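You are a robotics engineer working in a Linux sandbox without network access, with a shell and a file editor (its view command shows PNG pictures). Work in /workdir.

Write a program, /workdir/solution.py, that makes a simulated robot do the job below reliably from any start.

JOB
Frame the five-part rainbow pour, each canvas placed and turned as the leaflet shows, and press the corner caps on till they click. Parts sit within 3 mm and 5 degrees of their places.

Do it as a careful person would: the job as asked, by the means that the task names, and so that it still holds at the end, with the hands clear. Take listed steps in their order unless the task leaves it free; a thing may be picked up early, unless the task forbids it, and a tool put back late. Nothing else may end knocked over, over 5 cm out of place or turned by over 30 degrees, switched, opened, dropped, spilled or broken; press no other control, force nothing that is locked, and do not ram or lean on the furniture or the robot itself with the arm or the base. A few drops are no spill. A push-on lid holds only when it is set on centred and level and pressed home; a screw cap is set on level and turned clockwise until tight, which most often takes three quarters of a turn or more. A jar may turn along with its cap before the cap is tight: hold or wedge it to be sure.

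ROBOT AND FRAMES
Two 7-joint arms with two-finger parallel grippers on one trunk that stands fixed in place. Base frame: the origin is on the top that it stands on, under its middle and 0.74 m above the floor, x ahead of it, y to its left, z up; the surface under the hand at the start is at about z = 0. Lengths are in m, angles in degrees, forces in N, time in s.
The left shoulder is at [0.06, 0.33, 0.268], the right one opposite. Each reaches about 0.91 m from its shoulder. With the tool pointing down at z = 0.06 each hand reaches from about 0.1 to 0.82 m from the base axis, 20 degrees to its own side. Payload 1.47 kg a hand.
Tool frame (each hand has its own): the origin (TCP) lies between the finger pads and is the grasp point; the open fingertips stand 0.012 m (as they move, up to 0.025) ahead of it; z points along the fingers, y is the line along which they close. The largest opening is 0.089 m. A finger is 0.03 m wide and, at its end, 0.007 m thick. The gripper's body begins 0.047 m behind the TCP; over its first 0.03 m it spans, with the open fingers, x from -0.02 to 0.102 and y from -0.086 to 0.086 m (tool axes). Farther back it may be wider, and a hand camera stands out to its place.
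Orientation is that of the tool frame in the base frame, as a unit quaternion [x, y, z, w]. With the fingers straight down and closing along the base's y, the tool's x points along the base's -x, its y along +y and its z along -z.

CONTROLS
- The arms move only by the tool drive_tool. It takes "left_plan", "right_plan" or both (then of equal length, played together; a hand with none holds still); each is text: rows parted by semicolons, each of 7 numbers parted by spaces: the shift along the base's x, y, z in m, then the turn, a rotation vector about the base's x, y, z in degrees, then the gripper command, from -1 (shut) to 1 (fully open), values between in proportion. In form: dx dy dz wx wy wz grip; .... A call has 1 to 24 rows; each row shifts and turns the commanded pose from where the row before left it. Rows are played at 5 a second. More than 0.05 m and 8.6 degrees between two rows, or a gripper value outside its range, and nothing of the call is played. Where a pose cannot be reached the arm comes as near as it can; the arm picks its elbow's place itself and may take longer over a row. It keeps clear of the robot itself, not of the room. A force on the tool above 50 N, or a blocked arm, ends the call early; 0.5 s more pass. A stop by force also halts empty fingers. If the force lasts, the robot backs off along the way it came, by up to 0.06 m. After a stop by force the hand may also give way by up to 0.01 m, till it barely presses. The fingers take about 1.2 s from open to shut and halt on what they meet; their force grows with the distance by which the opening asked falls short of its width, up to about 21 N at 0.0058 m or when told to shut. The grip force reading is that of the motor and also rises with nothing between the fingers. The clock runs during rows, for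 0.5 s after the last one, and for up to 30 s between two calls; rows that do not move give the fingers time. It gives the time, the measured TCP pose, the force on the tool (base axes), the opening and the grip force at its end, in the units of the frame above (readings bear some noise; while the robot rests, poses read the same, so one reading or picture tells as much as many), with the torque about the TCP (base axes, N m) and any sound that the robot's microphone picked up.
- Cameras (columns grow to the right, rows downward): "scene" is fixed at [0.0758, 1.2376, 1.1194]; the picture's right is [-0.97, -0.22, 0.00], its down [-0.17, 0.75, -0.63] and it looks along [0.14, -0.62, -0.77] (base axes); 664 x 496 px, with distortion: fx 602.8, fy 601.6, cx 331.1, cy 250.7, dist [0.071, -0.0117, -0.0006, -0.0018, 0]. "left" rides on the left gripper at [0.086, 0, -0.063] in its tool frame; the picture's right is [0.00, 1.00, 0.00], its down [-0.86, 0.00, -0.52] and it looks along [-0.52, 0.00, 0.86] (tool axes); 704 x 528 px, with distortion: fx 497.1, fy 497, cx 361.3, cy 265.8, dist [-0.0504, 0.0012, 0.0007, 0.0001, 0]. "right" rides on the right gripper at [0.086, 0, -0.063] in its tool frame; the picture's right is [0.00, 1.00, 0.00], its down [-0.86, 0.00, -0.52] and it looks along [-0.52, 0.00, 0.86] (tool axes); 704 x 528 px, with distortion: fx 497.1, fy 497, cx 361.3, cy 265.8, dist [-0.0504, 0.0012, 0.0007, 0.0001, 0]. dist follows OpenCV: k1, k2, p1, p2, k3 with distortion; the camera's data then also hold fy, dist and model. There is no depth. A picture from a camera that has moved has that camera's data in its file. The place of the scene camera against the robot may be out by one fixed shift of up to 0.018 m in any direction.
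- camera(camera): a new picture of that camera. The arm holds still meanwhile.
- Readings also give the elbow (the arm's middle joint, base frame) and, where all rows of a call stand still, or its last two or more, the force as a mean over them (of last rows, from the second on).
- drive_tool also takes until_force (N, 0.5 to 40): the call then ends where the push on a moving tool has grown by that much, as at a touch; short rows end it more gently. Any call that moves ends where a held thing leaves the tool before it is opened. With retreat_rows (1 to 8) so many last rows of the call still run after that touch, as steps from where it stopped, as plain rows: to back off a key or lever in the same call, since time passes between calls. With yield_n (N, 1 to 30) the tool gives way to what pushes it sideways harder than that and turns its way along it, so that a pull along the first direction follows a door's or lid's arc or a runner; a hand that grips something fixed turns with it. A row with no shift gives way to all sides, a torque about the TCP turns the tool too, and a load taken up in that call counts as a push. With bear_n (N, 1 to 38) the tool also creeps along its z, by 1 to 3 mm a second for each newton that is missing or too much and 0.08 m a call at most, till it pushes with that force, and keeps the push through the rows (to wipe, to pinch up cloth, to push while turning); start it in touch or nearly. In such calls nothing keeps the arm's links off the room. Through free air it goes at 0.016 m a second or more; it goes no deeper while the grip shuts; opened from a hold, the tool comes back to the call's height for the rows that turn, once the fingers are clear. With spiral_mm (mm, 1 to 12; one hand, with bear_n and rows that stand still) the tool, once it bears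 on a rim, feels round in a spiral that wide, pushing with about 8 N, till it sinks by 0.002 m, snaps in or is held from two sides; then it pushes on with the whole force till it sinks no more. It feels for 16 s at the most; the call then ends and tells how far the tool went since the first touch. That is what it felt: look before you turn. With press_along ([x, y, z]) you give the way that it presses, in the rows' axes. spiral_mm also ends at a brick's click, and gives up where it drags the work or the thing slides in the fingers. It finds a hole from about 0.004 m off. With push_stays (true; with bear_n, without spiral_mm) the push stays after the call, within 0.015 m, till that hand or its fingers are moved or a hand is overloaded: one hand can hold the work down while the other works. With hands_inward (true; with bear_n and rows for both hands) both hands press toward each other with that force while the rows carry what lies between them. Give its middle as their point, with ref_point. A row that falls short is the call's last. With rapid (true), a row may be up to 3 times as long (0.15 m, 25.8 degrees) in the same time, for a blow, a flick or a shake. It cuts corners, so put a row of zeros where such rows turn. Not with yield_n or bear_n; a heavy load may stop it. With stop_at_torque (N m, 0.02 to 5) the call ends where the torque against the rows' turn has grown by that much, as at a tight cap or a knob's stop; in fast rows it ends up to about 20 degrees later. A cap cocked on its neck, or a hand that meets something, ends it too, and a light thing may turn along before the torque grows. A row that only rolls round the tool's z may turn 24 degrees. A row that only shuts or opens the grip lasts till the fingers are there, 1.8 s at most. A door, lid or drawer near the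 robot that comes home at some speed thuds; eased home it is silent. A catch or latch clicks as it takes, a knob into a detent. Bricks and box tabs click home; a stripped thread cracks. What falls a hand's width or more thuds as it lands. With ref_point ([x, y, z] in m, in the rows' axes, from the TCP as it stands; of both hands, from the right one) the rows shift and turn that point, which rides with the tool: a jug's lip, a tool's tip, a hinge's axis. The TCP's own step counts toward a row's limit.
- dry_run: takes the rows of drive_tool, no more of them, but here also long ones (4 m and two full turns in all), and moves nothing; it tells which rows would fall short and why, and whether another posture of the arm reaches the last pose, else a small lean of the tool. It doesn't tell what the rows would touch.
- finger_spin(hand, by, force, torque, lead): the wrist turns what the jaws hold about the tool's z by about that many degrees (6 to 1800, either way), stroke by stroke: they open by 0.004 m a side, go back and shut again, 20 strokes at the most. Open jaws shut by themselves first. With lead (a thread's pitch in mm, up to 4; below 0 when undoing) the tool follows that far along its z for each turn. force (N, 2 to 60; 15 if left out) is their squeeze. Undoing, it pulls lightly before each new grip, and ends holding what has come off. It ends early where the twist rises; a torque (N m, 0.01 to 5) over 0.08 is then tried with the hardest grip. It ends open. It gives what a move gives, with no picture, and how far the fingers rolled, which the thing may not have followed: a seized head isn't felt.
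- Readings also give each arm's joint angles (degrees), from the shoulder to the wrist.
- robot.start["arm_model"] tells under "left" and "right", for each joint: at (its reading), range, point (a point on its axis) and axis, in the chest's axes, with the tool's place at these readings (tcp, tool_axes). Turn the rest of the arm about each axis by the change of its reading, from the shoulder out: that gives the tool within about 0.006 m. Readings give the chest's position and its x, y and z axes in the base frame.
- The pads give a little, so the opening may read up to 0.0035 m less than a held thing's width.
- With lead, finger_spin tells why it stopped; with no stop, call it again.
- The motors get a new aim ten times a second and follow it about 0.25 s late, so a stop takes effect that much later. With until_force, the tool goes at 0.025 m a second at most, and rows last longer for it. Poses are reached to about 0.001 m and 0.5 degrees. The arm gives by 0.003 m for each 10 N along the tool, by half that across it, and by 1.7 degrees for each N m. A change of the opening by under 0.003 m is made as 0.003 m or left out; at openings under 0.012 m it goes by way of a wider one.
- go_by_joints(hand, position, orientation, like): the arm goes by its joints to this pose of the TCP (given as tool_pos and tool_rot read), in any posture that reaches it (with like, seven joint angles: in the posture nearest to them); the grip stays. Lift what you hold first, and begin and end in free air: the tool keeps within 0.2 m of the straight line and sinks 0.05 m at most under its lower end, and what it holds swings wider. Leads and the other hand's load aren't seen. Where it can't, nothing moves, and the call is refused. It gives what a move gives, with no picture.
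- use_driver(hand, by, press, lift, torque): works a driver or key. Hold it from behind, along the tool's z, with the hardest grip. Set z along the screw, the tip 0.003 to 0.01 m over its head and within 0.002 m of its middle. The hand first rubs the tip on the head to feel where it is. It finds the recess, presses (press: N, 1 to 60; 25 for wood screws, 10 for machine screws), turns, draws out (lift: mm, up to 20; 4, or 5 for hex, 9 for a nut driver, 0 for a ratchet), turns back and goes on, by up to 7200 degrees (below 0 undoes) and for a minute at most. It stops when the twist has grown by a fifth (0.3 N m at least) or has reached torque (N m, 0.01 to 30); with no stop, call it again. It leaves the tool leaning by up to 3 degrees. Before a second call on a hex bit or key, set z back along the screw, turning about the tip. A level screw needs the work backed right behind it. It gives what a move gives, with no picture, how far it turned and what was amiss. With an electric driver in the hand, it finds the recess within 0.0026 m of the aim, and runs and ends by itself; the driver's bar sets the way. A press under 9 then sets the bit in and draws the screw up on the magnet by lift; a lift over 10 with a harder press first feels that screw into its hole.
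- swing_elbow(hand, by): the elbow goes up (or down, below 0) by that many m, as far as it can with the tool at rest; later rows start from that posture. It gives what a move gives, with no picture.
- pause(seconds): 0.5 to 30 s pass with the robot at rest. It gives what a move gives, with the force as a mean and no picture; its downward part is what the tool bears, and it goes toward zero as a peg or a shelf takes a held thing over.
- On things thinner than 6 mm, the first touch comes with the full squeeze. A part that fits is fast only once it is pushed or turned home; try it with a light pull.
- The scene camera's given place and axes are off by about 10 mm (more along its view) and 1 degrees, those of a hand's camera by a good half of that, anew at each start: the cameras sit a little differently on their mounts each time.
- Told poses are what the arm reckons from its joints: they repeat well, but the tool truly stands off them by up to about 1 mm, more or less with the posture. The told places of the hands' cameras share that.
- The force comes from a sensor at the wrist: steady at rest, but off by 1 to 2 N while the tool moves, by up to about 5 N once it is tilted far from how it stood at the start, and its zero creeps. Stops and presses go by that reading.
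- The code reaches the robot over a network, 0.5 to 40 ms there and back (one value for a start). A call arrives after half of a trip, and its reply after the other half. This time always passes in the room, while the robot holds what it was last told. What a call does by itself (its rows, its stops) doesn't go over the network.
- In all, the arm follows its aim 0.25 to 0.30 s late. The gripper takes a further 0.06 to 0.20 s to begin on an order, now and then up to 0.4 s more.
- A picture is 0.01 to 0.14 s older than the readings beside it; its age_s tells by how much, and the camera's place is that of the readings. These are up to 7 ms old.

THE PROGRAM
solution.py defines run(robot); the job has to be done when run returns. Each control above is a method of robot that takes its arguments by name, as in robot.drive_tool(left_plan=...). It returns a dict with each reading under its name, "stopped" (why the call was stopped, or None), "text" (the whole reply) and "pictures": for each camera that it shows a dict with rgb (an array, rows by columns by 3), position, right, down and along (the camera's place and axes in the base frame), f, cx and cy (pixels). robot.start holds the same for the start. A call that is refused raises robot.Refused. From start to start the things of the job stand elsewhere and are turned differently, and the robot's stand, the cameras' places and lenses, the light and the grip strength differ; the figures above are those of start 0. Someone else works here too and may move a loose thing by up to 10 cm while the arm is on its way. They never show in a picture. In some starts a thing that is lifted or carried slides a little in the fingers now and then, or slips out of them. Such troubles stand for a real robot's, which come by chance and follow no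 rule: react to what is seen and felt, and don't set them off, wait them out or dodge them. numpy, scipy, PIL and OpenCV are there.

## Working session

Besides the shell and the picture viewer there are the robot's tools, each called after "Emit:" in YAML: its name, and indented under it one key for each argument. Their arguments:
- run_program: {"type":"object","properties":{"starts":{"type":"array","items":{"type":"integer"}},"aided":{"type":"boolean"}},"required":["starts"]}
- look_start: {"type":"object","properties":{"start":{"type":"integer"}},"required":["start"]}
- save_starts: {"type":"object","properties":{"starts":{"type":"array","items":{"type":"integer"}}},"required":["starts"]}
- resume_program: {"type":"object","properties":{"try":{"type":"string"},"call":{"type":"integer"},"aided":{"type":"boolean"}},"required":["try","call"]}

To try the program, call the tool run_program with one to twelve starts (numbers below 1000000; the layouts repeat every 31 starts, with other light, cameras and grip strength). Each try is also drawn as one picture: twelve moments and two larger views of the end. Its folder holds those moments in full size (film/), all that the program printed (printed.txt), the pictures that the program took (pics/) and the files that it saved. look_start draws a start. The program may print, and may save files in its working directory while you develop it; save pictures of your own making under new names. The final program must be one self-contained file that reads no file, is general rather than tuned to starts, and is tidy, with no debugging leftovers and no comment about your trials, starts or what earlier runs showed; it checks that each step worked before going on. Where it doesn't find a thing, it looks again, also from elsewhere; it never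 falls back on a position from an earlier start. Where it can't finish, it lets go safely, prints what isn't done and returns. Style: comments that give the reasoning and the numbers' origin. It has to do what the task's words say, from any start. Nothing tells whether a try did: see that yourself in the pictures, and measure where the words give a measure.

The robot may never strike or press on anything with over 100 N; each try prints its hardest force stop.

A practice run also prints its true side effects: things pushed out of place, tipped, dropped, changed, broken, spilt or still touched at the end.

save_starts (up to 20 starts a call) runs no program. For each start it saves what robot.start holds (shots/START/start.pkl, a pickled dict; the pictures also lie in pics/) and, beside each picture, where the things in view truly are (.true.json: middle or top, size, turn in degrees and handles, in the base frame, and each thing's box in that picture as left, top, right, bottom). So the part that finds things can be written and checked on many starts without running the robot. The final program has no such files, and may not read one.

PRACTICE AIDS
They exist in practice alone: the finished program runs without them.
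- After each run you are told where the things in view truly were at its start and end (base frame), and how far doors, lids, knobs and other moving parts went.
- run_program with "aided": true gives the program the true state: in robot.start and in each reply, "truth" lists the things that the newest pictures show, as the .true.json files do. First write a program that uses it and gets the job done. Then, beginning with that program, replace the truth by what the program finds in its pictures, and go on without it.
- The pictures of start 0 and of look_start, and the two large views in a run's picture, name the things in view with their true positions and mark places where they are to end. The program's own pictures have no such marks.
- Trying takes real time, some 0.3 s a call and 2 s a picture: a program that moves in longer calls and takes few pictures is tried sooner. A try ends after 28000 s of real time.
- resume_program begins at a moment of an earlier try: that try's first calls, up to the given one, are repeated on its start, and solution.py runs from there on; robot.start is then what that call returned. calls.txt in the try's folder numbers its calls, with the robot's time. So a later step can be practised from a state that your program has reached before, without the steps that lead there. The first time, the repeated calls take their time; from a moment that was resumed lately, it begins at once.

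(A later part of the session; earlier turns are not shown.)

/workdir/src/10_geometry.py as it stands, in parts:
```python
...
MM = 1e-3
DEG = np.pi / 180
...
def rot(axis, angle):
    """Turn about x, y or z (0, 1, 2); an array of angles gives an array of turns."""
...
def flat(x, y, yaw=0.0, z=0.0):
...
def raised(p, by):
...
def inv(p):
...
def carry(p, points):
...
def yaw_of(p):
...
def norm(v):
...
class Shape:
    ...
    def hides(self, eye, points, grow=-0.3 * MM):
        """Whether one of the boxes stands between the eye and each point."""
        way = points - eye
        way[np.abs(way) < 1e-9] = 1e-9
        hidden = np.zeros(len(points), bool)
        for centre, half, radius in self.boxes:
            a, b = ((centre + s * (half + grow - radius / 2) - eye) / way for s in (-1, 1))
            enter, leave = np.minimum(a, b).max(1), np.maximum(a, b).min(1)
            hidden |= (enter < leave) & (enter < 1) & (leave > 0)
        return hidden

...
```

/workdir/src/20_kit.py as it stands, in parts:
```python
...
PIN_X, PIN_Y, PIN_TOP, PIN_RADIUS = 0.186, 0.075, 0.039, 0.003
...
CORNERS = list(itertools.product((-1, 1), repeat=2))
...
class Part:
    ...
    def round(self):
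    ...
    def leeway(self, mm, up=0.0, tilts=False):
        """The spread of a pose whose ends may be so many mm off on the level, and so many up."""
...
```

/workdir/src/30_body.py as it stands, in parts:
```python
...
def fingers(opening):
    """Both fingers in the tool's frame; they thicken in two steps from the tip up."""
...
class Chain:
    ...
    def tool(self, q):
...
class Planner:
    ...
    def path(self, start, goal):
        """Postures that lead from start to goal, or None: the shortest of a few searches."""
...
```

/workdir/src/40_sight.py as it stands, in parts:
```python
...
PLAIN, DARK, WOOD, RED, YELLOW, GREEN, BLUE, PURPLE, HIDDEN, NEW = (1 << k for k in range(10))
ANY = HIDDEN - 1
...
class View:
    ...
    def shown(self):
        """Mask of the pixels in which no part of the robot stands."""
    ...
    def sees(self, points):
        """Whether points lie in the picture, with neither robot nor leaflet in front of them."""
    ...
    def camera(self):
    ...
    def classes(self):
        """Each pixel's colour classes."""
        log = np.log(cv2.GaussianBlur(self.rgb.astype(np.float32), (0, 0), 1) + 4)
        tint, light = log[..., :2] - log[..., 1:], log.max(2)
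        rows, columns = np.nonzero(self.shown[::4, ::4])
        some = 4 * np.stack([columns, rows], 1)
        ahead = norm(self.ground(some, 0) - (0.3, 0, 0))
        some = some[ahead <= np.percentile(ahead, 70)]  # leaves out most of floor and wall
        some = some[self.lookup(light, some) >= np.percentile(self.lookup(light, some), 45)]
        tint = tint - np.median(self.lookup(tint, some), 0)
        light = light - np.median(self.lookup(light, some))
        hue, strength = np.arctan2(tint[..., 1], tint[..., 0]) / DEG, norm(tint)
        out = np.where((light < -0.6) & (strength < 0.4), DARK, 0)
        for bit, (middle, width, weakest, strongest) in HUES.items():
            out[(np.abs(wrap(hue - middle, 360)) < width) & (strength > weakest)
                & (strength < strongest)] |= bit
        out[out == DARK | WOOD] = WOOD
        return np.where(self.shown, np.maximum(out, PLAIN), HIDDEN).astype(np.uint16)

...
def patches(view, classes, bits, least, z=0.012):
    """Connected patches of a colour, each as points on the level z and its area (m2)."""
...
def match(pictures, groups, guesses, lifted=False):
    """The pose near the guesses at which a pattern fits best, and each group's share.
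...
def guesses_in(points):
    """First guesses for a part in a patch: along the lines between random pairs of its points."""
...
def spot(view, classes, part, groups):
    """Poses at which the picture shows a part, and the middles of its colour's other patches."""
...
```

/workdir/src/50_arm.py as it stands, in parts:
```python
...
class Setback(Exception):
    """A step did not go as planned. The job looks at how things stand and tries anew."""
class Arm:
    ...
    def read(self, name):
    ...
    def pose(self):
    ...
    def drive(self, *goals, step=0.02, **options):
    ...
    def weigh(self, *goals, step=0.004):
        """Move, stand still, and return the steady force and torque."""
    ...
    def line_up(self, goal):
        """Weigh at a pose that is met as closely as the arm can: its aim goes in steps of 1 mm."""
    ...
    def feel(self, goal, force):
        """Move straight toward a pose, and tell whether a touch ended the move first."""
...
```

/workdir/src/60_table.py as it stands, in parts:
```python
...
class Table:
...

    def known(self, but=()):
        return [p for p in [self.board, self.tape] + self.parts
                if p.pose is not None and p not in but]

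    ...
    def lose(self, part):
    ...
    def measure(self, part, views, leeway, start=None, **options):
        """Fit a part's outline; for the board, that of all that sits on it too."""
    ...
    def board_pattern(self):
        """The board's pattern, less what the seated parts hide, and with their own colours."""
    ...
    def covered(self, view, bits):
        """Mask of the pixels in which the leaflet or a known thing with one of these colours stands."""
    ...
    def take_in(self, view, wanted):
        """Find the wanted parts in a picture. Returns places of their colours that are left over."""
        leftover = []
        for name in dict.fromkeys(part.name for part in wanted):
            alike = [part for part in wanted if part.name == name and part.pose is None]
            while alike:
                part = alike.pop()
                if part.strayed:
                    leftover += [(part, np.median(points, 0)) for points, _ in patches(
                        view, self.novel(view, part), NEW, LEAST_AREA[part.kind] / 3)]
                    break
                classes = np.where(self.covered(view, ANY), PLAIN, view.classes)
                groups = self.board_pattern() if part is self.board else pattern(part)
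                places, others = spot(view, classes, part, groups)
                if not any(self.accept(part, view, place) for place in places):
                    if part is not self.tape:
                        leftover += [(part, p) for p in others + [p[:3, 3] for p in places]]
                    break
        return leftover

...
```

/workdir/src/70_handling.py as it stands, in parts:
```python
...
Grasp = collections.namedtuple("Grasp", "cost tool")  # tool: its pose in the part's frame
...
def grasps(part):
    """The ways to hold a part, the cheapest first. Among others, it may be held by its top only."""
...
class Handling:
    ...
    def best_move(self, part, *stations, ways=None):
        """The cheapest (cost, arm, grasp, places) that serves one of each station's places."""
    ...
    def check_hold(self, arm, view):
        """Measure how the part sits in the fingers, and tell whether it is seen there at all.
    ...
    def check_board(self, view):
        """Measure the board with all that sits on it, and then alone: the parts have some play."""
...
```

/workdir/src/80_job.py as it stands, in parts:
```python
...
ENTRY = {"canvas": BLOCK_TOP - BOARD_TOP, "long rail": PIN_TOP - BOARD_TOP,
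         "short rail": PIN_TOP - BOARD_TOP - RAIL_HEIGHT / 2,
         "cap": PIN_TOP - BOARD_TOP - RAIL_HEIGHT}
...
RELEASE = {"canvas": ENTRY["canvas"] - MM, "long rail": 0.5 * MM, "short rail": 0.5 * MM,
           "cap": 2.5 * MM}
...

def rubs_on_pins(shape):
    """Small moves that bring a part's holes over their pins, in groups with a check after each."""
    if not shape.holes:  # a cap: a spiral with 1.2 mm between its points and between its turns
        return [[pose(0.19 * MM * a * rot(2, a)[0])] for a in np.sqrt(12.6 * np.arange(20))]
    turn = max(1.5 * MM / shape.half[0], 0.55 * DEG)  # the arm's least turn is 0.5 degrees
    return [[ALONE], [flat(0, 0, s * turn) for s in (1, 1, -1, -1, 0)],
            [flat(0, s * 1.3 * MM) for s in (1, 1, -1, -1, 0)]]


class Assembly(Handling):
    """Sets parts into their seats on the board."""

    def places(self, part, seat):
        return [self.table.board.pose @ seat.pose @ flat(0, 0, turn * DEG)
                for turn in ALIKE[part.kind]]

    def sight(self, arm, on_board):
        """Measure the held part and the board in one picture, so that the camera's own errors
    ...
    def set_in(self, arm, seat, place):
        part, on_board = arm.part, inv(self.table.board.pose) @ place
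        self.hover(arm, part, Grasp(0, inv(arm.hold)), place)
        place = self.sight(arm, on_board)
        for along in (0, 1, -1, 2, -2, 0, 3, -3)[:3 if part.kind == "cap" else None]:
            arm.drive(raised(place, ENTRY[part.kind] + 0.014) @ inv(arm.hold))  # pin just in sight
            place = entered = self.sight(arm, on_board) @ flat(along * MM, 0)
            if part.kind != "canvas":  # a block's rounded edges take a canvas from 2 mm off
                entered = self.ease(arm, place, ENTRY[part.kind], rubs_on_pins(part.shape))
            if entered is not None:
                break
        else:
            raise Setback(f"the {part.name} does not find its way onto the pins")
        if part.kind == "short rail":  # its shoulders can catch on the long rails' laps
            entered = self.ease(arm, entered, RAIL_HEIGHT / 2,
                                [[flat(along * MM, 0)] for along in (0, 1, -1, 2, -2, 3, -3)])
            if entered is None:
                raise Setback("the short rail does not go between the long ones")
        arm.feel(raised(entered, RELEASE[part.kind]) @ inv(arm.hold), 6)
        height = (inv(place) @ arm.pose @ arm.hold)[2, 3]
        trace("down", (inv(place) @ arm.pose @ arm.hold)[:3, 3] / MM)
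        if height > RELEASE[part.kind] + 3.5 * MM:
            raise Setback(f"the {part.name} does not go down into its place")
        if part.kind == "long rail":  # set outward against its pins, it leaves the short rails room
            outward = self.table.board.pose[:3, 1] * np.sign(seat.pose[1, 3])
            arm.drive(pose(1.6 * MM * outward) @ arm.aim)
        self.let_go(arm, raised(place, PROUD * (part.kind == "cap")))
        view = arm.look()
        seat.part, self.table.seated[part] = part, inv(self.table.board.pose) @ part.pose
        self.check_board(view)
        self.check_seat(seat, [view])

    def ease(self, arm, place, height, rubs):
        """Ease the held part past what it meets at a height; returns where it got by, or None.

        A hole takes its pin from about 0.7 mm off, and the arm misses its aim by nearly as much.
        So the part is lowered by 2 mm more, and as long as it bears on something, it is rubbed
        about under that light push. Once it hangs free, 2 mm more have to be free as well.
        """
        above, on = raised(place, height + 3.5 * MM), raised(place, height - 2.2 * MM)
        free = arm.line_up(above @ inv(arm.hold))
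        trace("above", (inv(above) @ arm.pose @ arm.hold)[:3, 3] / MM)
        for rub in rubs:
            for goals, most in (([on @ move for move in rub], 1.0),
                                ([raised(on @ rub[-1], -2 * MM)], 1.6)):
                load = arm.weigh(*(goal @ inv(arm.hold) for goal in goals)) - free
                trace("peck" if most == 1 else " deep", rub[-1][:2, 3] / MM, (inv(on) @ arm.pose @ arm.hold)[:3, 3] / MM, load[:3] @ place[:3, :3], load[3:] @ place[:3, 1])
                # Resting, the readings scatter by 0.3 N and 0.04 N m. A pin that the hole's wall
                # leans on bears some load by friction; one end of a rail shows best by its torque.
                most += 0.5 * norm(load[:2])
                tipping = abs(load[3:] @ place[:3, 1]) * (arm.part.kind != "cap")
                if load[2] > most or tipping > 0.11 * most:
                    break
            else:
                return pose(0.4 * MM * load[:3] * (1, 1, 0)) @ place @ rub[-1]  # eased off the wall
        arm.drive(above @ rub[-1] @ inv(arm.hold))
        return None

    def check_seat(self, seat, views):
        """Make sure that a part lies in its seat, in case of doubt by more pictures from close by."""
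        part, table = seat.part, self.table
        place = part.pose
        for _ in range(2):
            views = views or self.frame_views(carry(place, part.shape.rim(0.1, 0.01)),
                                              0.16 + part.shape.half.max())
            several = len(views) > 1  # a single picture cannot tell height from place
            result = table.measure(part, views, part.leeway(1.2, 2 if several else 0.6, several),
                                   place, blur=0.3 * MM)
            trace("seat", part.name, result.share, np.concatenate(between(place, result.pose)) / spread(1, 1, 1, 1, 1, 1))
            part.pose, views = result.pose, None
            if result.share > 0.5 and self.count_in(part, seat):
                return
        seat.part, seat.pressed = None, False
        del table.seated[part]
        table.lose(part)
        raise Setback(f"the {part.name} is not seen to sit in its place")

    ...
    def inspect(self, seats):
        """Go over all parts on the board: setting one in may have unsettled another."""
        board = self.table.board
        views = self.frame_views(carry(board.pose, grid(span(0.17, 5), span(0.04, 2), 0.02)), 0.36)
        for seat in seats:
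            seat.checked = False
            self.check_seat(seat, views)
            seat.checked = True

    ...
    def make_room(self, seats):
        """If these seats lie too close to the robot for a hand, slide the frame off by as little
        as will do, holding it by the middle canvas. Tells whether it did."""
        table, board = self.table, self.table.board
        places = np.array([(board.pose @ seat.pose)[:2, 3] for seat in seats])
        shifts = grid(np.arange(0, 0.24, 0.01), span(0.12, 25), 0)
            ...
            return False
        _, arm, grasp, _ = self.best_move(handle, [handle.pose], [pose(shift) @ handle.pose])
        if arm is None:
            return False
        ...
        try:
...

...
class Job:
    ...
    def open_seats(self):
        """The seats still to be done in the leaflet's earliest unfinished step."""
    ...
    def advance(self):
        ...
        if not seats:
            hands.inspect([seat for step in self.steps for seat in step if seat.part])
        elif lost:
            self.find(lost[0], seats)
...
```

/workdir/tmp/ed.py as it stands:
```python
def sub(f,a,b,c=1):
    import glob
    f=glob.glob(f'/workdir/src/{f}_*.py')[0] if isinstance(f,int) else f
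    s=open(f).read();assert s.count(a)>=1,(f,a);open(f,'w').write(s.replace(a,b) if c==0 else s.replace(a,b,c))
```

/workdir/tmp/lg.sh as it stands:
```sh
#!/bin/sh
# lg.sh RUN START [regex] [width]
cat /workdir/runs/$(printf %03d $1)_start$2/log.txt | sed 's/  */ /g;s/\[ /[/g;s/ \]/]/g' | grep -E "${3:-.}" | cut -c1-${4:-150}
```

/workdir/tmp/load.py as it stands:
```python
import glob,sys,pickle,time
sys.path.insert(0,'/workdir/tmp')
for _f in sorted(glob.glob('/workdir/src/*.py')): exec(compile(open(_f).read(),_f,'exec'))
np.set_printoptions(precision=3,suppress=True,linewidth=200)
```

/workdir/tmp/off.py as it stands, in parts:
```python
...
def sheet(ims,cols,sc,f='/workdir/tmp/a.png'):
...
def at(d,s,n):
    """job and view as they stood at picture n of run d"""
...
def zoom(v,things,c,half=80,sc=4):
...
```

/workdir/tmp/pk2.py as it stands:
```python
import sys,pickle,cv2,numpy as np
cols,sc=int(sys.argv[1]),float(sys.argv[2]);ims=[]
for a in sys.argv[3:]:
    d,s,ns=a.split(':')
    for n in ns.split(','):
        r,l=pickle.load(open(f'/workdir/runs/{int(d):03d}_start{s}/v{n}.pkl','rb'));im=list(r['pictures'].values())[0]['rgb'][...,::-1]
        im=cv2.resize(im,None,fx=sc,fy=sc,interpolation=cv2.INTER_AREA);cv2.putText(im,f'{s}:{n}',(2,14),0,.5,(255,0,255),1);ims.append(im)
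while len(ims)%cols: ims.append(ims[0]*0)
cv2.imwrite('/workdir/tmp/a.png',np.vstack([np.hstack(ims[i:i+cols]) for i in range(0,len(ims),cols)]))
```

View /workdir/tmp/a.png

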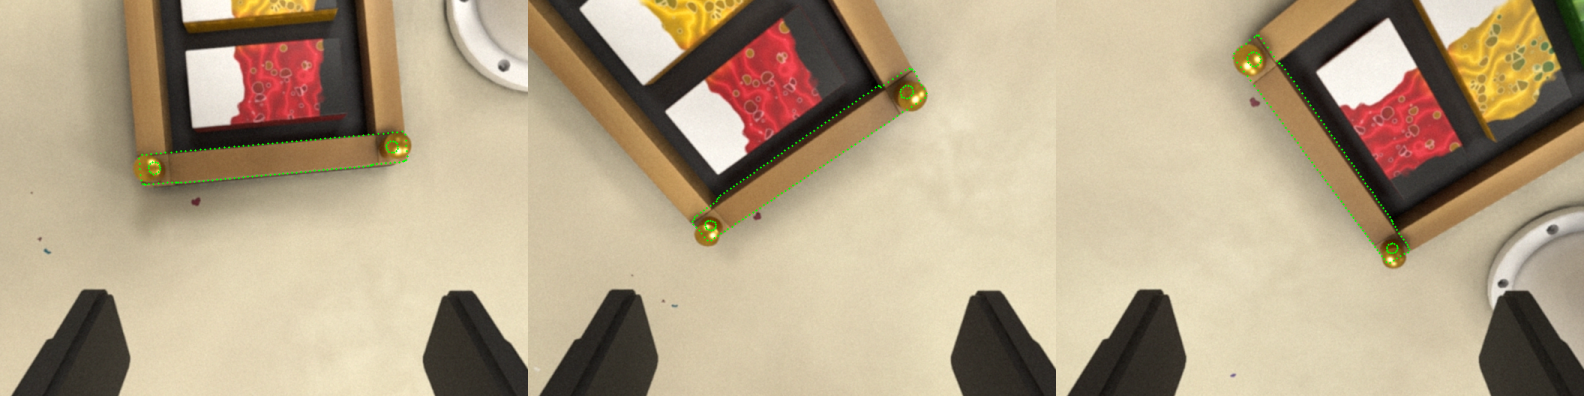

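```bash
cd /workdir && python3 - <<'E'
exec(open('tmp/ed.py').read())
sub(10,'''        """Whether one of the boxes stands between the eye and each point."""
        way = points - eye
        way[np.abs(way) < 1e-9] = 1e-9
        hidden = np.zeros(len(points), bool)
        for centre, half, radius in self.boxes:
''','''        """Whether the shape stands between the eye and each point.

        A turned piece counts as a box: when grown, one round it, and else one within it.
        """
        way = points - eye
        way[np.abs(way) < 1e-9] = 1e-9
        hidden, fill = np.zeros(len(points), bool), 0.5 if grow > 0 else 0.3
        rounds = [((c.max(0) + c.min(0)) / 2, fill * np.ptp(c, axis=0), 0) for c in self.turned]
        for centre, half, radius in self.boxes + rounds:
''')
sub(80,'''            hands.inspect([seat for step in self.steps for seat in step if seat.part])
''','''            hands.inspect(list(dict.fromkeys(self.steps[0] + self.open_seats())))
''')
sub(80,'''"""Go over all parts on the board: setting one in may have unsettled another."""''','''"""Go over a finished step and the canvases: setting one part in may unsettle another."""''')
sub(40,'''        rows, columns = np.nonzero(self.shown[::4, ::4])
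''','''        rows, columns = np.nonzero((self.shown if self.shown.mean() > 0.05 else self.framed)[::4, ::4])
''')
E
tmp/lg.sh 32 20 "." 100 | grep -v "alone\|advance" | awk '/== green/{c++} c==1' | head -9;  tmp/lg.sh 32 20 "." 110 | grep -v "alone\|advance\|REF" | sed -n '/v47 == slide/,/== short/p' | cut -c1-100 | grep -v " board \| seat .* canvas" | head -60
```

```text
 v36 == green canvas right 6.28 4.50
 v38 hold 0.79 [0.99 -0.08 0.24 -0.01 0.01 0.06]
 v38 slid 0.97 [2.61 -0.15 -0.69 0. -3.75 0.02]
 v38 board 0.93 [0.24 0.36 -0.16 0.41]
 v39 hold 1.00 [-0.04 -0.02 0.03 0. -0. 0.02]
 v39 board 0.92 [0.04 -0.34 -0.26 0.05]
 v39 down [-0.99 -0.18 12.45]
Setback: the green canvas does not go down into its place
 v40 hold 1.00 [-0.78 0.11 0.57 -0.02 -0.08 0.08]
 v47 == slide left [20. -60. 0.] 1.40
 v49 == long rail left 0.12 0.00
 v52 hold 0.98 [0. -0.31 -0.11 -0. 0.07 0.17]
 v53 hold 0.84 [0. -0.12 0.1 -0. 0.01 0.11]
 v53 slid 0.98 [-0.06 -0.16 2.46 -0. 1.39 0.07]
 v53 above [0.05 0.09 0.21]
 v53 peck [0. 0.] [0.08 0.94 1.21] [-1.39 -0.44 3.5] -0.17
 v53 peck [0. 0.] [-0.06 0.2 0.11] [0.5 0.12 1.1] 0.24
 v53 peck [0. 0.] [-0.75 0.58 -0.69] [0.1 0. 0.1] 0.01
 v53 deep [0. 0.] [-0.62 -0.02 -2.59] [0.41 -0.19 1.6] 0.24
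 v54 hold 0.97 [0. -0.13 0.06 -0. 0.02 0.]
 v54 above [-0.26 -0.21 -0.6]
 v54 peck [0. 0.] [-0.2 0.4 1.2] [-1.88 -0.56 3.7] -0.23
 v54 peck [0. 0.] [-0.21 0.88 1.1] [-1.39 -0.44 5.5] -0.05
 v54 peck [0. 0.] [-0.66 -0.82 0.7] [-1.67 -1.05 3.] -0.25
 v55 hold 0.99 [-0. 0.06 0.11 0. -0.04 0.01]
 v55 above [0.75 0.08 -0.06]
 v55 peck [0. 0.] [-0.25 0.14 0.84] [0.51 -0.38 2.1] -0.05
 v55 peck [0. 0.] [-0.29 -0.3 0.74] [0.4 -0.09 0.8] -0.13
 v55 deep [0. 0.] [0.02 -0.09 -1.16] [1.81 -0.34 1.9] 0.15
 v55 down [0.99 0.64 13.14]
Setback: the long rail does not go down into its place
 v56 hold 0.58 [0. -0.33 -0.03 -0. 0.04 -0.12]
 v56 slid 1.00 [-0.15 0.03 -0.76 -0. 4.8 -0.02]
 v56 == long rail left 0.14 0.00
Setback: the long rail is no longer where it was
 v61 match long rail [303.05 621.49 -6.31] 0.00 [1. 1. 1. 1. 1. 1. 1.]
 v61 attitudes [0.82 0.48 0.56 0.42]
 v61 examined 0.82 0 [299.82 625.46 -1.83] 134.92 0.59
 v61 == long rail left 0.14 0.00
 v64 hold 1.00 [0. -0.3 -0.07 -0. 0.09 0.21]
 v65 hold 0.96 [0. -0.08 0.08 -0. 0.02 0.1]
 v65 above [0.32 0.08 -0.03]
 v65 peck [0. 0.] [0.21 -0.03 0.67] [-0.51 0.28 0.9] -0.15
 v65 peck [0. 0.] [-0.52 -0.1 0.27] [-0.31 0.29 0.1] -0.05
 v65 deep [0. 0.] [-0.24 -0.1 -1.43] [-0.91 0.37 1.4] -0.31
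 v65 peck [0. 0.] [-0.14 0.31 0.17] [-0.21 0.29 0.2] -0.03
 v65 deep [0. 0.] [-0.15 0.01 -2.03] [-0.91 0.37 1.5] -0.29
 v66 hold 0.93 [-0. 0.01 0.3 0. -0.12 -0.08]
 v66 above [-0.42 0.45 0.32]
 v66 peck [0. 0.] [-0.71 0.04 -0.18] [0.2 0.01 0.4] 0.03
 v66 deep [0. 0.] [-0.63 0.24 -1.17] [-0.3 -0.01 0.7] -0.12
 v66 down [-1.1 -0.17 16.72]
Setback: the long rail does not go down into its place
 v67 hold 0.56 [-0. 0.24 -0.18 0. -0.04 0.02]
 v67 slid 1.00 [-0.56 -0.07 -0.64 -0. -4.51 0.04]
 v67 == long rail left 0.14 0.00
 v70 hold 1.00 [0. -0.29 0.01 -0. 0.07 0.21]
 v71 hold 0.95 [0. -0.08 0.09 -0. 0.02 0.1]
 v71 above [0.1 -0.23 0.43]
 v71 peck [0. 0.] [0.07 -0.24 -0.07] [-0.3 0.09 1.3] -0.20
 v71 peck [0. 0.] [0.08 -0.14 -0.07] [0.5 0.11 1.] -0.17
 v71 peck [0. 0.] [0.2 -0.74 -0.07] [0.2 0.11 0.6] -0.11
 v71 deep [0. 0.] [-0.22 -0.25 -1.87] [-0.18 -0.61 1.2] -0.15
 v71 down [-0.6 -0.76 13.93]
Setback: the long rail does not go down into its place
 v72 hold 0.56 [-0.01 0.24 -0.2 0. -0.04 0.02]
 v72 slid 1.00 [-0.61 -0.09 -0.51 -0. -5.11 -0.]
 v72 == long rail left 0.14 0.00
 v75 hold 1.00 [0. -0.31 -0.04 -0. 0.08 0.2]
```

```bash
cd /workdir; cat > tmp/t43.py <<'E'
import sys,glob,re;sys.path.insert(0,'/workdir/tmp')
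exec(open('/workdir/tmp/off.py').read())
trace=lambda *a:None
for d in sorted(glob.glob('/workdir/runs/03[12]_start*')):
    r,s=map(int,re.findall(r'\d+',d));L=open(d+'/log.txt').read().split('\n');cur=''
    for i,l in enumerate(L):
        if '==' in l: cur=l
        if 'above' in l and 'long' in cur:
            n=int(l.split()[0][1:]);j,a,v=at(r,s,n);j.hands.check_hold(a,v);j.hands.check_board(v)
            P=min([inv(p)@v.tool@a.hold for st in j.steps[1] for p in j.hands.places(a.part,st)],key=lambda m:norm(m[:2,3])+abs(yaw_of(m)))
            f=lambda t:[float(x) for x in re.findall(r'-?\d+\.\d*',t)]
            ab=f(l);pk=f(L[i+1]);k=i+1
            while 'peck' in L[k] or 'deep' in L[k]: k+=1
            e=f(L[k-1])
            print(r,s,n,a.side[0],'yaw %5.2f'%(yaw_of(P)/DEG),'pos %5.2f %5.2f'%tuple(ab[:2]),'| Fz %.1f T %5.2f'%tuple(pk[-2:]),'| n',k-i-1,'Fz %.1f T %5.2f'%tuple(e[-2:]),'down %.0f'%f(L[k])[2] if 'down' in L[k] else '')
print(a.readings['left_tool_rot'],a.readings['left_wrist_torque'])
E
python3 tmp/t43.py
```

```text
31 20 44 l yaw  0.20 pos  0.28 -0.39 | Fz 0.0 T  0.00 | n 2 Fz 0.5 T  0.03 down 0
31 24 77 l yaw  0.22 pos -0.04  0.24 | Fz 0.2 T -0.01 | n 2 Fz 0.1 T  0.02 down 0
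31 24 82 r yaw  0.30 pos  0.66  0.43 | Fz 4.2 T -0.07 | n 3 Fz 5.0 T -0.05 
31 24 83 r yaw -0.05 pos -0.05 -0.50 | Fz 2.5 T -0.02 | n 4 Fz 1.6 T -0.19 down 10
31 24 88 r yaw  0.06 pos -0.35  0.01 | Fz 3.9 T -0.10 | n 3 Fz 1.1 T -0.21 
31 24 89 r yaw  0.39 pos -0.34  0.04 | Fz 2.7 T -0.01 | n 3 Fz 4.3 T -0.06 
31 24 90 r yaw  0.28 pos  0.33 -0.43 | Fz 3.3 T  0.05 | n 4 Fz 0.6 T -0.14 down 0
32 11 45 l yaw -0.02 pos  0.02  0.27 | Fz -0.7 T -0.02 | n 2 Fz -0.2 T  0.01 down 0
32 11 50 r yaw -0.30 pos -0.42  0.17 | Fz 0.9 T  0.18 | n 3 Fz 0.0 T  0.05 down 1
32 15 44 l yaw  0.04 pos  0.12  0.16 | Fz 0.1 T -0.03 | n 2 Fz 0.1 T -0.03 down -0
32 15 49 r yaw -0.30 pos  0.09  0.36 | Fz -0.1 T -0.00 | n 2 Fz -0.1 T -0.04 down 0
32 20 53 l yaw -0.37 pos  0.05  0.09 | Fz 3.5 T -0.17 | n 4 Fz 1.6 T  0.24 
32 20 54 l yaw -0.25 pos -0.26 -0.21 | Fz 3.7 T -0.23 | n 3 Fz 3.0 T -0.25 
32 20 55 l yaw  0.12 pos  0.75  0.08 | Fz 2.1 T -0.05 | n 3 Fz 1.9 T  0.15 down 13
32 20 65 l yaw  0.07 pos  0.32  0.08 | Fz 0.9 T -0.15 | n 5 Fz 1.5 T -0.29 
32 20 66 l yaw  0.12 pos -0.42  0.45 | Fz 0.4 T  0.03 | n 2 Fz 0.7 T -0.12 down 17
32 20 71 l yaw  0.09 pos  0.10 -0.23 | Fz 1.3 T -0.20 | n 4 Fz 1.2 T -0.15 down 14
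32 20 76 l yaw  0.16 pos -0.30 -0.15 | Fz 1.0 T -0.22 | n 5 Fz 1.2 T -0.23 
32 20 77 l yaw -0.14 pos -0.07  0.35 | Fz 0.3 T -0.04 | n 2 Fz 1.9 T -0.26 down 14
32 20 82 l yaw  0.16 pos -0.26 -0.48 | Fz 0.9 T -0.15 | n 3 Fz 0.1 T  0.01 down 0
32 20 87 l yaw -0.46 pos -0.47 -0.04 | Fz 0.2 T  0.02 | n 2 Fz 0.0 T  0.02 down 0
32 24 52 l yaw -0.00 pos  0.10  0.16 | Fz 0.0 T -0.01 | n 2 Fz 0.0 T  0.02 down 0
32 24 57 r yaw  0.35 pos -0.52 -0.44 | Fz 3.2 T -0.04 | n 3 Fz 3.1 T -0.01 
32 24 58 r yaw  0.36 pos -0.11 -0.01 | Fz 0.8 T -0.13 | n 2 Fz 1.8 T -0.22 down 15
32 24 63 r yaw  0.04 pos -0.11  0.38 | Fz 1.9 T -0.27 | n 5 Fz 2.7 T -0.22 
32 24 64 r yaw  0.33 pos -0.41  0.37 | Fz 4.4 T  0.07 | n 4 Fz 3.2 T -0.22 
32 24 65 r yaw  0.00 pos  0.16  0.27 | Fz -0.3 T  0.01 | n 2 Fz 0.0 T -0.04 down 13
32 24 70 r yaw  0.20 pos -0.03  0.36 | Fz 0.6 T -0.13 | n 4 Fz 0.6 T -0.02 down 0
[0.846, 0.53, 0.028, 0.044] [-0.04, 0.05, 0.0]
```

```bash
cd /workdir && tmp/lg.sh 32 20 "." 100 | grep -v "alone\|advance\|REF\| board" | grep -B17 -A2 "does not go between" | cut -c1-80;  tmp/lg.sh 31 24 "." 100 | grep -v "alone\|advance\|REF\| board" | grep -B12 "does not go between" | cut -c1-80; grep -n "as much\|push" runs/032_start24/moves.txt | tail -n 1 | cut -c1-100;  tmp/lg.sh 32 24 "." 100 | grep -A3 "== slide"
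```

```text
 v91 seat long rail 0.71 [0.18 0.22 0.4 -0.02 -0.59 -0.02]
 v91 == short rail left 0.38 0.00
 v93 hold 0.86 [0.19 -0.24 -0.09 -0. 0.06 0.18]
 v94 hold 0.98 [0.08 -0.1 -0.05 -0. 0.04 0.11]
 v94 above [-0.4 -0. 0.25]
 v94 peck [0. 0.] [-0.29 -0.2 0.25] [0.3 0.01 0.1] 0.02
 v94 deep [0. 0.] [-0.2 -0.1 -1.95] [0.1 0. -0.1] 0.01
 v94 above [-0.43 -0.3 -0.05]
 v94 peck [0. 0.] [-0.08 -0.49 1.05] [-0.31 0.49 3.] 0.16
 v94 peck [1. 0.] [0.25 -0.42 0.95] [-1.11 0.58 3.5] 0.26
 v94 peck [-1. 0.] [-0.32 -0.6 1.05] [1.19 0.63 3.3] 0.17
 v94 peck [2. 0.] [0.41 -0.28 0.75] [-3.68 -0.78 3.8] 0.33
 v94 peck [-2. 0.] [-0.76 -0.31 0.75] [2.39 0.45 2.9] 0.13
 v94 peck [3. 0.] [1.7 -0.16 0.65] [-4.16 -1.89 1.1] -0.13
 v94 deep [3. 0.] [1.51 -0.29 0.25] [-3.23 1.23 6.] 0.16
 v94 peck [-3. 0.] [-1.57 -0.23 0.85] [3.01 -0.34 0.3] -0.12
 v94 deep [-3. 0.] [-1.66 -0.33 0.45] [2.48 1.15 4.6] 0.16
Setback: the short rail does not go between the long ones
 v95 hold 1.00 [-0.29 -0.18 -0.57 -0. 0.24 0.1]
 v95 == short rail left 0.05 0.00
--
 v99 relay? 3.82 3.57 1.51
 v99 == short rail left 3.82 1.35
 v101 hold 0.96 [0.24 -0.42 0.11 0.03 0.14 0.33]
 v102 hold 0.98 [0.03 -0.02 0.01 0. 0.05 0.02]
 v102 above [-0.22 -0.31 0.37]
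 v102 peck [0. 0.] [0.49 -0.39 0.37] [-0.29 -0.41 0.2] -0.06
 v102 deep [0. 0.] [0.48 -0.19 -2.13] [-0.49 -0.41 0.2] -0.08
 v102 above [-0.12 0.06 -0.13]
 v102 peck [0. 0.] [0.52 -0.03 0.65] [-0.51 0.29 3.] -0.18
 v102 peck [1. 0.] [0.62 -0.03 0.45] [-1.61 0.26 4.2] -0.22
 v102 peck [-1. 0.] [0.02 0.16 0.45] [0.8 -0.08 3.7] -0.17
 v102 peck [2. 0.] [0.95 0.01 0.36] [-3.71 0.51 3.] -0.19
 v102 peck [-2. 0.] [-1.06 0.1 0.26] [1.37 1.43 2.1] -0.07
 v102 peck [3. 0.] [0.75 -0.32 0.48] [-4.86 2.58 3.7] 0.03
 v102 deep [3. 0.] [0.74 -0.29 0.28] [-7.76 2.21 10.2] 0.02
 v102 peck [-3. 0.] [-1.46 0.22 0.06] [2.62 -0.84 1.1] 0.00
 v102 deep [-3. 0.] [-1.71 -0.19 -1.06] [1.25 2.03 3.1] -0.10
Setback: the short rail does not go between the long ones
 v103 hold 0.88 [-0.76 -0.25 -0.83 0. 0.32 0.08]
 v103 == short rail left 1.58 1.20
 v101 peck [0. 0.] [-0.04 -0.38 -0.3] [0.13 -0.49 -0.2] 0.02
 v101 deep [0. 0.] [-0.33 -0.5 -2.31] [-0.18 -0.41 0.1] 0.00
 v101 above [0.03 -0.12 -0.01]
 v101 peck [0. 0.] [-0.27 -0.13 0.98] [2.24 -0.56 5.1] 0.16
 v101 peck [1. 0.] [-0.33 0.02 0.87] [0.49 -3.18 4.1] 0.14
 v101 peck [-1. 0.] [-0.29 0.07 0.79] [5.23 -0.38 6.6] 0.12
 v101 peck [2. 0.] [0.33 -0.09 0.37] [-1.03 -1.17 2.7] 0.21
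 v101 peck [-2. 0.] [-0.1 0.27 0.4] [6.29 0.28 6.6] 0.09
 v101 peck [3. 0.] [1.18 -0.1 0.48] [-2.62 -1.36 0.1] 0.04
 v101 deep [3. 0.] [1.18 0.01 -0.34] [-0.43 -1.13 4.5] 0.23
 v101 peck [-3. 0.] [-1.05 -0.69 -0.48] [2.88 0.38 0.5] -0.15
 v101 deep [-3. 0.] [-1.06 -0.49 -0.79] [6.3 -1.52 6.9] -0.03
Setback: the short rail does not go between the long ones
117:162 228.7 drive l [0.1107, 0.1519, 0.0496] w 0.0403 g 11.2 F [0.5, 0.4, 0.9]  stopped in row 4 (
 v85 == slide right [130. -70. 0.] 0.00
 v86 board 0.93 [0.1 -0.7 0.24 -0.02]
 v86 alone 0.00 [0. 0. 0. 0.] [180.13 170.47 0.58] -3.85
Setback: the fingers met something on their way down to the green canvas
```

```bash
cd /workdir && cat > tmp/t41.py <<'E'
import sys;sys.path.insert(0,'/workdir/tmp')
exec(open('/workdir/tmp/off.py').read())
ims=[];trace=lambda *a:None
for r,s,n in ((32,20,93),(32,20,101),(31,24,100),(32,11,56),(32,15,58)):
    j,a,v=at(r,s,n);T=j.table;j.hands.check_board(v)
    print(r,s,n,[ (np.round(carry(on,[(-.186,0,0),(.186,0,0)])[:,:2]/MM,1).tolist()) for p,on in T.seated.items() if p.kind=='long rail'])
    pins=carry(T.board.pose,[(i*PIN_X,k*PIN_Y,.02) for i,k in CORNERS]);ok=v.sees(pins)
    if ok.any():
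        c=min(pins[ok],key=lambda p:norm(p-v.camera[:3,3]));ims.append(zoom(v,[(T.board.shape,T.board.pose)],c,60,3))
sheet(ims,4,1)
E
python3 tmp/t41.py; grep -n -A8 "0.0319\|0.032\]" runs/032_start20/moves.txt | head -0; tmp/lg.sh 32 20 "advance call|== long|== short|seat long" | sed -n '/v77/,/v95/p' | cut -c1-80
```

```text
32 20 93 [[[185.8, 75.6], [-186.2, 75.6]], [[-185.7, -75.6], [186.3, -75.6]]]
32 20 101 [[[185.8, 75.6], [-186.2, 75.6]], [[-185.7, -75.6], [186.3, -75.6]]]
31 24 100 [[[185.4, -75.5], [-186.6, -75.5]], [[186.5, 75.6], [-185.5, 75.6]]]
32 11 56 [[[186.2, 75.4], [-185.8, 75.4]], [[186.1, -75.6], [-185.9, -75.6]]]
32 15 58 [[[185.5, 75.6], [-186.5, 75.6]], [[185.6, -75.6], [-186.4, -75.6]]]
 v77 advance call 381 t 529.70
 v78 == long rail left 0.14 0.00
 v83 seat long rail 1.00 [0.41 -0.01 -0.33 0. 0. -0.]
 v83 advance call 421 t 578.50
 v83 == long rail left 4.60 0.00
 v88 seat long rail 1.00 [-0.02 0. 0.17 0. 0. 0.02]
 v88 advance call 453 t 614.70
 v91 seat long rail 0.76 [-0.69 -0.25 0.66 -0.12 1.04 0.03]
 v91 seat long rail 0.71 [0.18 0.22 0.4 -0.02 -0.59 -0.02]
 v91 advance call 461 t 627.90
 v91 == short rail left 0.38 0.00
 v94 advance call 490 t 666.60
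 v95 == short rail left 0.05 0.00
```

View /workdir/tmp/a.png

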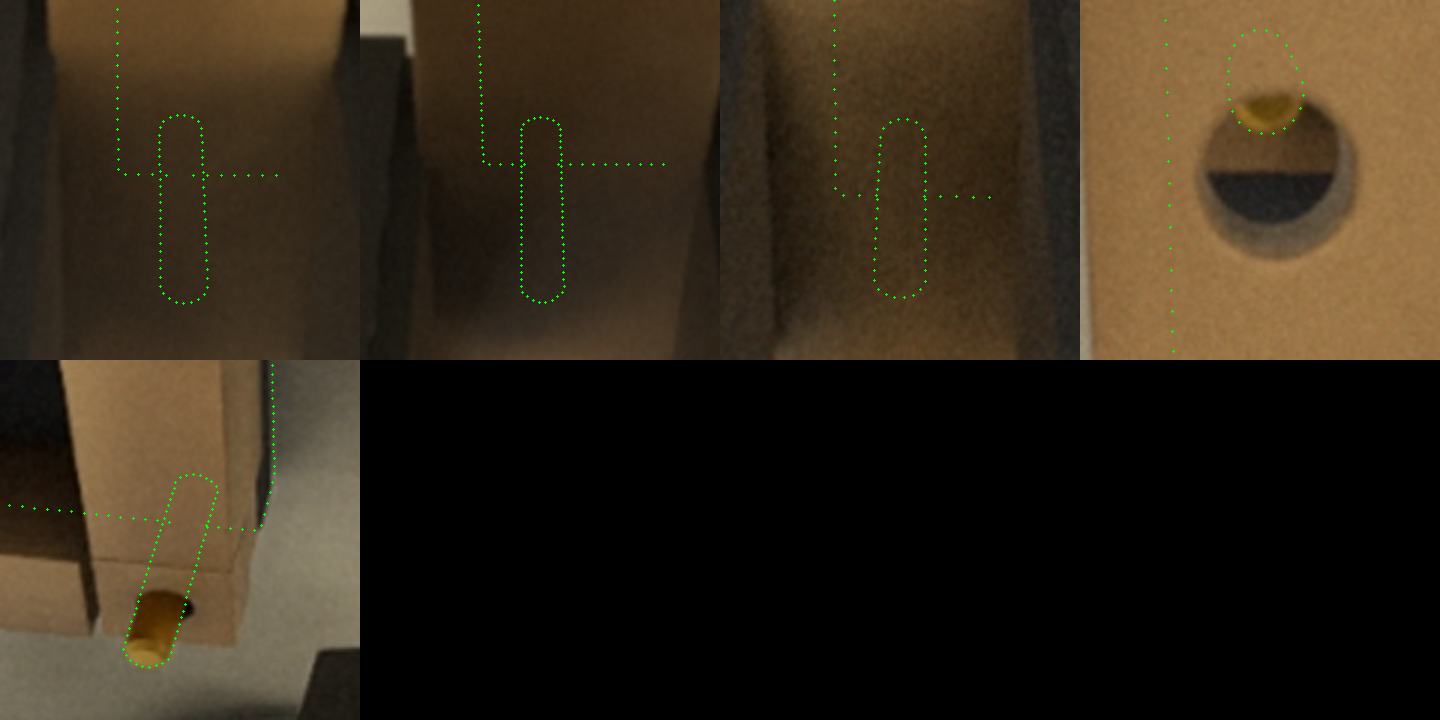

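```bash
cd /workdir && python3 - <<'E'
exec(open('tmp/ed.py').read())
s=open('src/80_job.py').read()
a=s.index('def rubs_on_pins');b=s.index('class Assembly')
s=s[:a].rstrip('\n')+'''
# How far past its entry a part is eased by feel, and where (mm) it is tried while it bears on
# something. A cap: on a spiral with 1.2 mm between its points and its turns. A rail: to and fro
# across it, which also swings its second hole about the pin that the first has found.
EASED = {"long rail": 0.012, "short rail": 0.014, "cap": 0.0055}
SPIRAL = [0.19 * a * rot(2, a)[0, :2] for a in np.sqrt(12.6 * np.arange(1, 20))]
ZIGZAG = [(along, across) for along in (0, 1.2, -1.2) for across in (1, 2, 0.7, -0.7, -2, -1, 0)]


'''+s[b:]
a=s.index('        for along in (0, 1, -1, 2, -2, 0, 3, -3)');b=s.index('        arm.feel(raised(entered, RELEASE')
s=s[:a]+'''        outward = np.sign(on_board[:2, 1] @ on_board[:2, 3])  # for a rail, along its y
        for along in (0, 0) if part.kind == "cap" else (0, 0, 2, -2):
            arm.drive(raised(place, ENTRY[part.kind] + 0.014) @ inv(arm.hold))  # pin just in sight
            place = entered = self.sight(arm, on_board) @ flat(along * MM, 0)
            if part.kind != "canvas":  # a block's rounded edges take a canvas from 2 mm off
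                probes = SPIRAL if part.kind == "cap" else np.multiply(ZIGZAG, (1, outward))
                entered = self.ease(arm, place, probes)
            if entered is not None:
                break
        else:
            raise Setback(f"the {part.name} does not find its way onto the pins")
'''+s[b:]
s=s.replace('''            outward = self.table.board.pose[:3, 1] * np.sign(seat.pose[1, 3])
            arm.drive(pose(1.6 * MM * outward) @ arm.aim)''','''            arm.drive(pose(1.6 * MM * outward * place[:3, 1]) @ arm.aim)''')
a=s.index('    def ease(');b=s.index('    def check_seat')
s=s[:a]+'''    def ease(self, arm, place, probes):
        """Ease the held part onto its pins; returns the place at which it went on, or None.

        A hole takes its pin from about 0.7 mm off, and the arm misses its aim by nearly as much.
        So the part goes down 2 mm at a time, and whenever it bears on something, it is rubbed
        about under a push of 3 N till it hangs free again.
        """
        kind, tried, at, down = arm.part.kind, 0, place, 2.2 * MM
        free = arm.line_up(raised(place, ENTRY[kind] + 3.5 * MM) @ inv(arm.hold))
        trace("above", (inv(place) @ arm.pose @ arm.hold)[:2, 3] / MM, yaw_of(inv(place) @ arm.pose @ arm.hold) / DEG)
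        while down < EASED[kind]:
            load = arm.weigh(raised(at, ENTRY[kind] - down) @ inv(arm.hold)) - free
            trace("peck", tried, down / MM, (inv(raised(place, ENTRY[kind])) @ arm.pose @ arm.hold)[:3, 3] / MM, load[:3] @ place[:3, :3], load[3:] @ place[:3, 1])
            # Resting, the readings scatter by 0.3 N and 0.03 N m. A pin that the hole's wall leans
            # on bears some load by friction. One end of a rail shows best by its torque: it bears
            # only 1 N before the rail swings in the fingers.
            most = 1 + 0.5 * norm(load[:2])
            if load[2] < most and (kind == "cap" or abs(load[3:] @ place[:3, 1]) < 0.08 * most):
                place = at = pose(0.3 * MM * load[:3] * (1, 1, 0)) @ at  # eased off the wall
                tried, down = 0, down + 2 * MM
            elif tried < len(probes):
                at = place @ flat(*MM * probes[tried])
                tried, down = tried + 1, down + 0.4 * MM * np.clip(3 - load[2], -2, 2)
            else:
                arm.drive(raised(at, ENTRY[kind] + 3.5 * MM) @ inv(arm.hold))
                return None
        return at

'''+s[b:]
open('src/80_job.py','w').write(s)
E
grep -n "as much\|stopped" runs/032_start24/moves.txt | tail -n 2 | cut -c1-120; n=$(grep -n "stopped" runs/032_start24/moves.txt | tail -n 1 | cut -d: -f1); sed -n "$((n-3)),$((n+2))p" runs/032_start24/moves.txt | cut -c1-100; python3 tmp/pk2.py 4 .45 32:24:86,87,88,89
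```

```text
213:279 377.5 drive r [0.1897, 0.2446, 0.0588] w 0.018 g 28.3 F [0.5, -1.3, -1.8]  stopped in row 5 (right hand): the fo
314:401 548.8 drive r [0.1805, 0.1704, 0.0402] w 0.0572 g 0.5 F [0.6, -0.9, 0.7]  stopped in row 6 (right hand): the for
397 542.6 go_by r [0.4097, -0.1873, 0.1134] w 0.0569 g 0.0 F [0.3, -0.8, -0.3]  
398 545.3 go_by r [0.1806, 0.1704, 0.1027] w 0.0569 g 0.1 F [0.5, -0.8, -0.4]  
400 546.5 drive r [0.1804, 0.1689, 0.0628] w 0.0569 g 0.0 F [0.5, -0.8, -0.5]  
401 548.8 drive r [0.1805, 0.1704, 0.0402] w 0.0572 g 0.5 F [0.6, -0.9, 0.7]  stopped in row 6 (righ
402 549.9 drive r [0.1808, 0.1689, 0.0998] w 0.0569 g 0.0 F [0.5, -1.0, -0.4]  
403 553.2 go_by r [0.3285, -0.0076, 0.4315] w 0.0569 g 0.0 F [0.5, -0.6, -0.5]  
```

View /workdir/tmp/a.png

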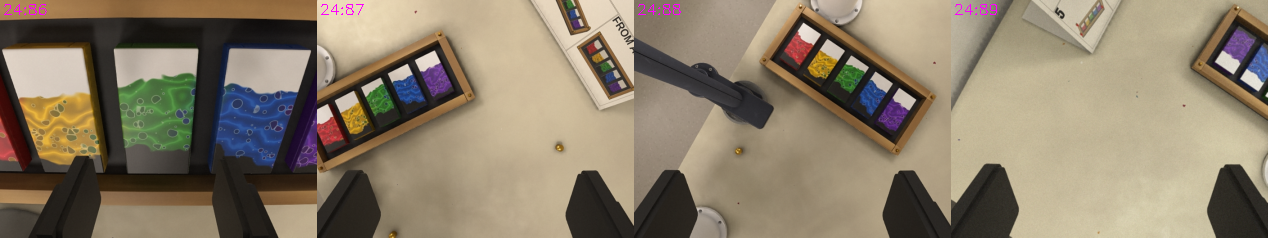

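```bash
cd /workdir && python3 - <<'E'
exec(open('tmp/ed.py').read())
sub(80,'''        _, arm, grasp, _ = self.best_move(handle, [handle.pose], [pose(shift) @ handle.pose])
''','''        shallow = [Grasp(cost, raised(tool, 5 * MM)) for cost, tool in grasps(handle)]  # neighbours
        _, arm, grasp, _ = self.best_move(handle, [handle.pose], [pose(shift) @ handle.pose],
                                          ways=shallow)
''')
E
cat > tmp/t41.py <<'E'
import sys;sys.path.insert(0,'/workdir/tmp')
exec(open('/workdir/tmp/off.py').read())
for r,s,n in ((32,24,88),(32,24,83),(32,11,88),(32,11,63),(32,20,89),(32,15,36)):
    j,a,v=at(r,s,n);T=j.table;B=T.board;true=B.pose if B.pose is not None else B.last_seen;T.lose(B)
    classes = np.where(T.covered(v, ANY), PLAIN, v.classes);g=T.board_pattern()
    for pts,area in patches(v,classes,g[0][0],.002):
        p,sh=match([(v,classes)],g,guesses_in(pts));print(n,area,(inv(true)@p)[:2,3]/MM,yaw_of(inv(true)@p)/DEG,sh)
    print(T.take_in(v,[B]) and 0,B.pose is not None, T.measure(B,[v],B.leeway(4,.5),true).share)
E
python3 tmp/t41.py
```

```text
88 0.002650874921439356 [-164.75  -33.48] 78.56641541560302 [0.07 0.75 1.   1.   1.   1.   0.   0.   0.   0.   0.   0.   0.   0.   0.  ]
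88 0.0020093205172541113 [137.78  53.1 ] 177.67993590648814 [0.09 0.83 1.   1.   1.   0.6  0.   0.   0.   0.   0.   0.   0.   0.   0.  ]
0 False 0.9124012634094728
83 0.011284226831480875 [-65.66 -16.11] -64.77359093202053 [0.13 0.83 1.   1.   1.   1.   0.   0.   0.   0.   0.   0.   0.   0.   0.  ]
0 False 0.9138217631216327
88 0.010957064591483181 [-85.91 -16.44] -90.10617686678277 [0.16 0.92 1.   1.   1.   1.   0.   0.   0.   0.   0.   0.   0.   0.   0.   0.   0.   0.   0.  ]
0 False 0.8674463452477262
63 0.010749254961312182 [-25.37  16.33] 65.26821837088964 [0.15 0.83 1.   1.   1.   1.   0.   0.   0.   0.   0.   0.   0.   0.   0.  ]
0 False 0.8693273995616618
89 0.016597499058929186 [ 0.18 -1.79] 179.8026455163948 [0.49 1.   0.92 1.   1.   1.   1.   0.   0.   0.   0.   0.   0.   0.  ]
0 False 0.5398292584813754
36 0.032381038343245 [ 0.44 -1.22] 0.33045635901010284 [0.85 1.   0.92 1.   1.   1.   1.   0.   0.   0.   0.   0.  ]
0 False 0.9432140497845535
```

```bash
cd /workdir && python3 - <<'E'
exec(open('tmp/ed.py').read())
sub(60,'''    def known(self, but=()):
''','''    def known(self, but=()):
        but = [*but, *(self.seated if self.board.pose is None else ())]
''')
sub(60,'''                places, others = spot(view, classes, part, groups)
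''','''                places, others = spot(view, classes, part, groups)
                if part.last_seen is not None:  # the board: it may only have been nudged
                    places.append(part.last_seen)
''')
E
time python3 tmp/t41.py
```

```text
88 0.06195279468833898 [0.62 0.87] 1.5103497728287802 [0.94 0.79 1.   1.   1.   1.   1.   0.97 0.94 1.   1.   1.   0.88 1.   1.  ]
[] True 0.9124012634094728
83 0.06497735887926233 [-0.45 -0.78] 1.2569217533593786 [0.96 0.67 1.   1.   1.   1.   1.   1.   0.91 1.   0.97 0.98 0.9  1.   1.  ]
[] True 0.9138217631216327
88 0.06260120743461345 [-0.34 -1.03] -0.06519277522683588 [0.96 1.   1.   1.   1.   1.   1.   0.97 0.89 0.94 0.89 1.   1.   1.   0.81 1.   0.94 1.   1.  ]
[] True 0.8674463452477262
63 0.06195451678283958 [0.9  0.97] -0.0778547539175134 [0.96 0.96 1.   1.   1.   1.   1.   1.   0.97 0.91 0.91 1.   0.98 1.   0.88]
[] True 0.8693273995616618
89 0.06169813472981509 [0.74 0.59] -0.00794518536747842 [0.99 1.   1.   1.   1.   1.   1.   1.   0.97 0.97 0.94 0.91 1.   1.  ]
0 False 0.5398292584813754
36 0.05505039019306018 [-2.5   3.11] -0.07920642937280171 [0.99 1.   0.96 1.   1.   1.   1.   1.   1.   0.94 0.94 1.  ]
[] True 0.9432140497845535
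real	0m3.769s
user	0m5.208s
sys	0m0.227s
```

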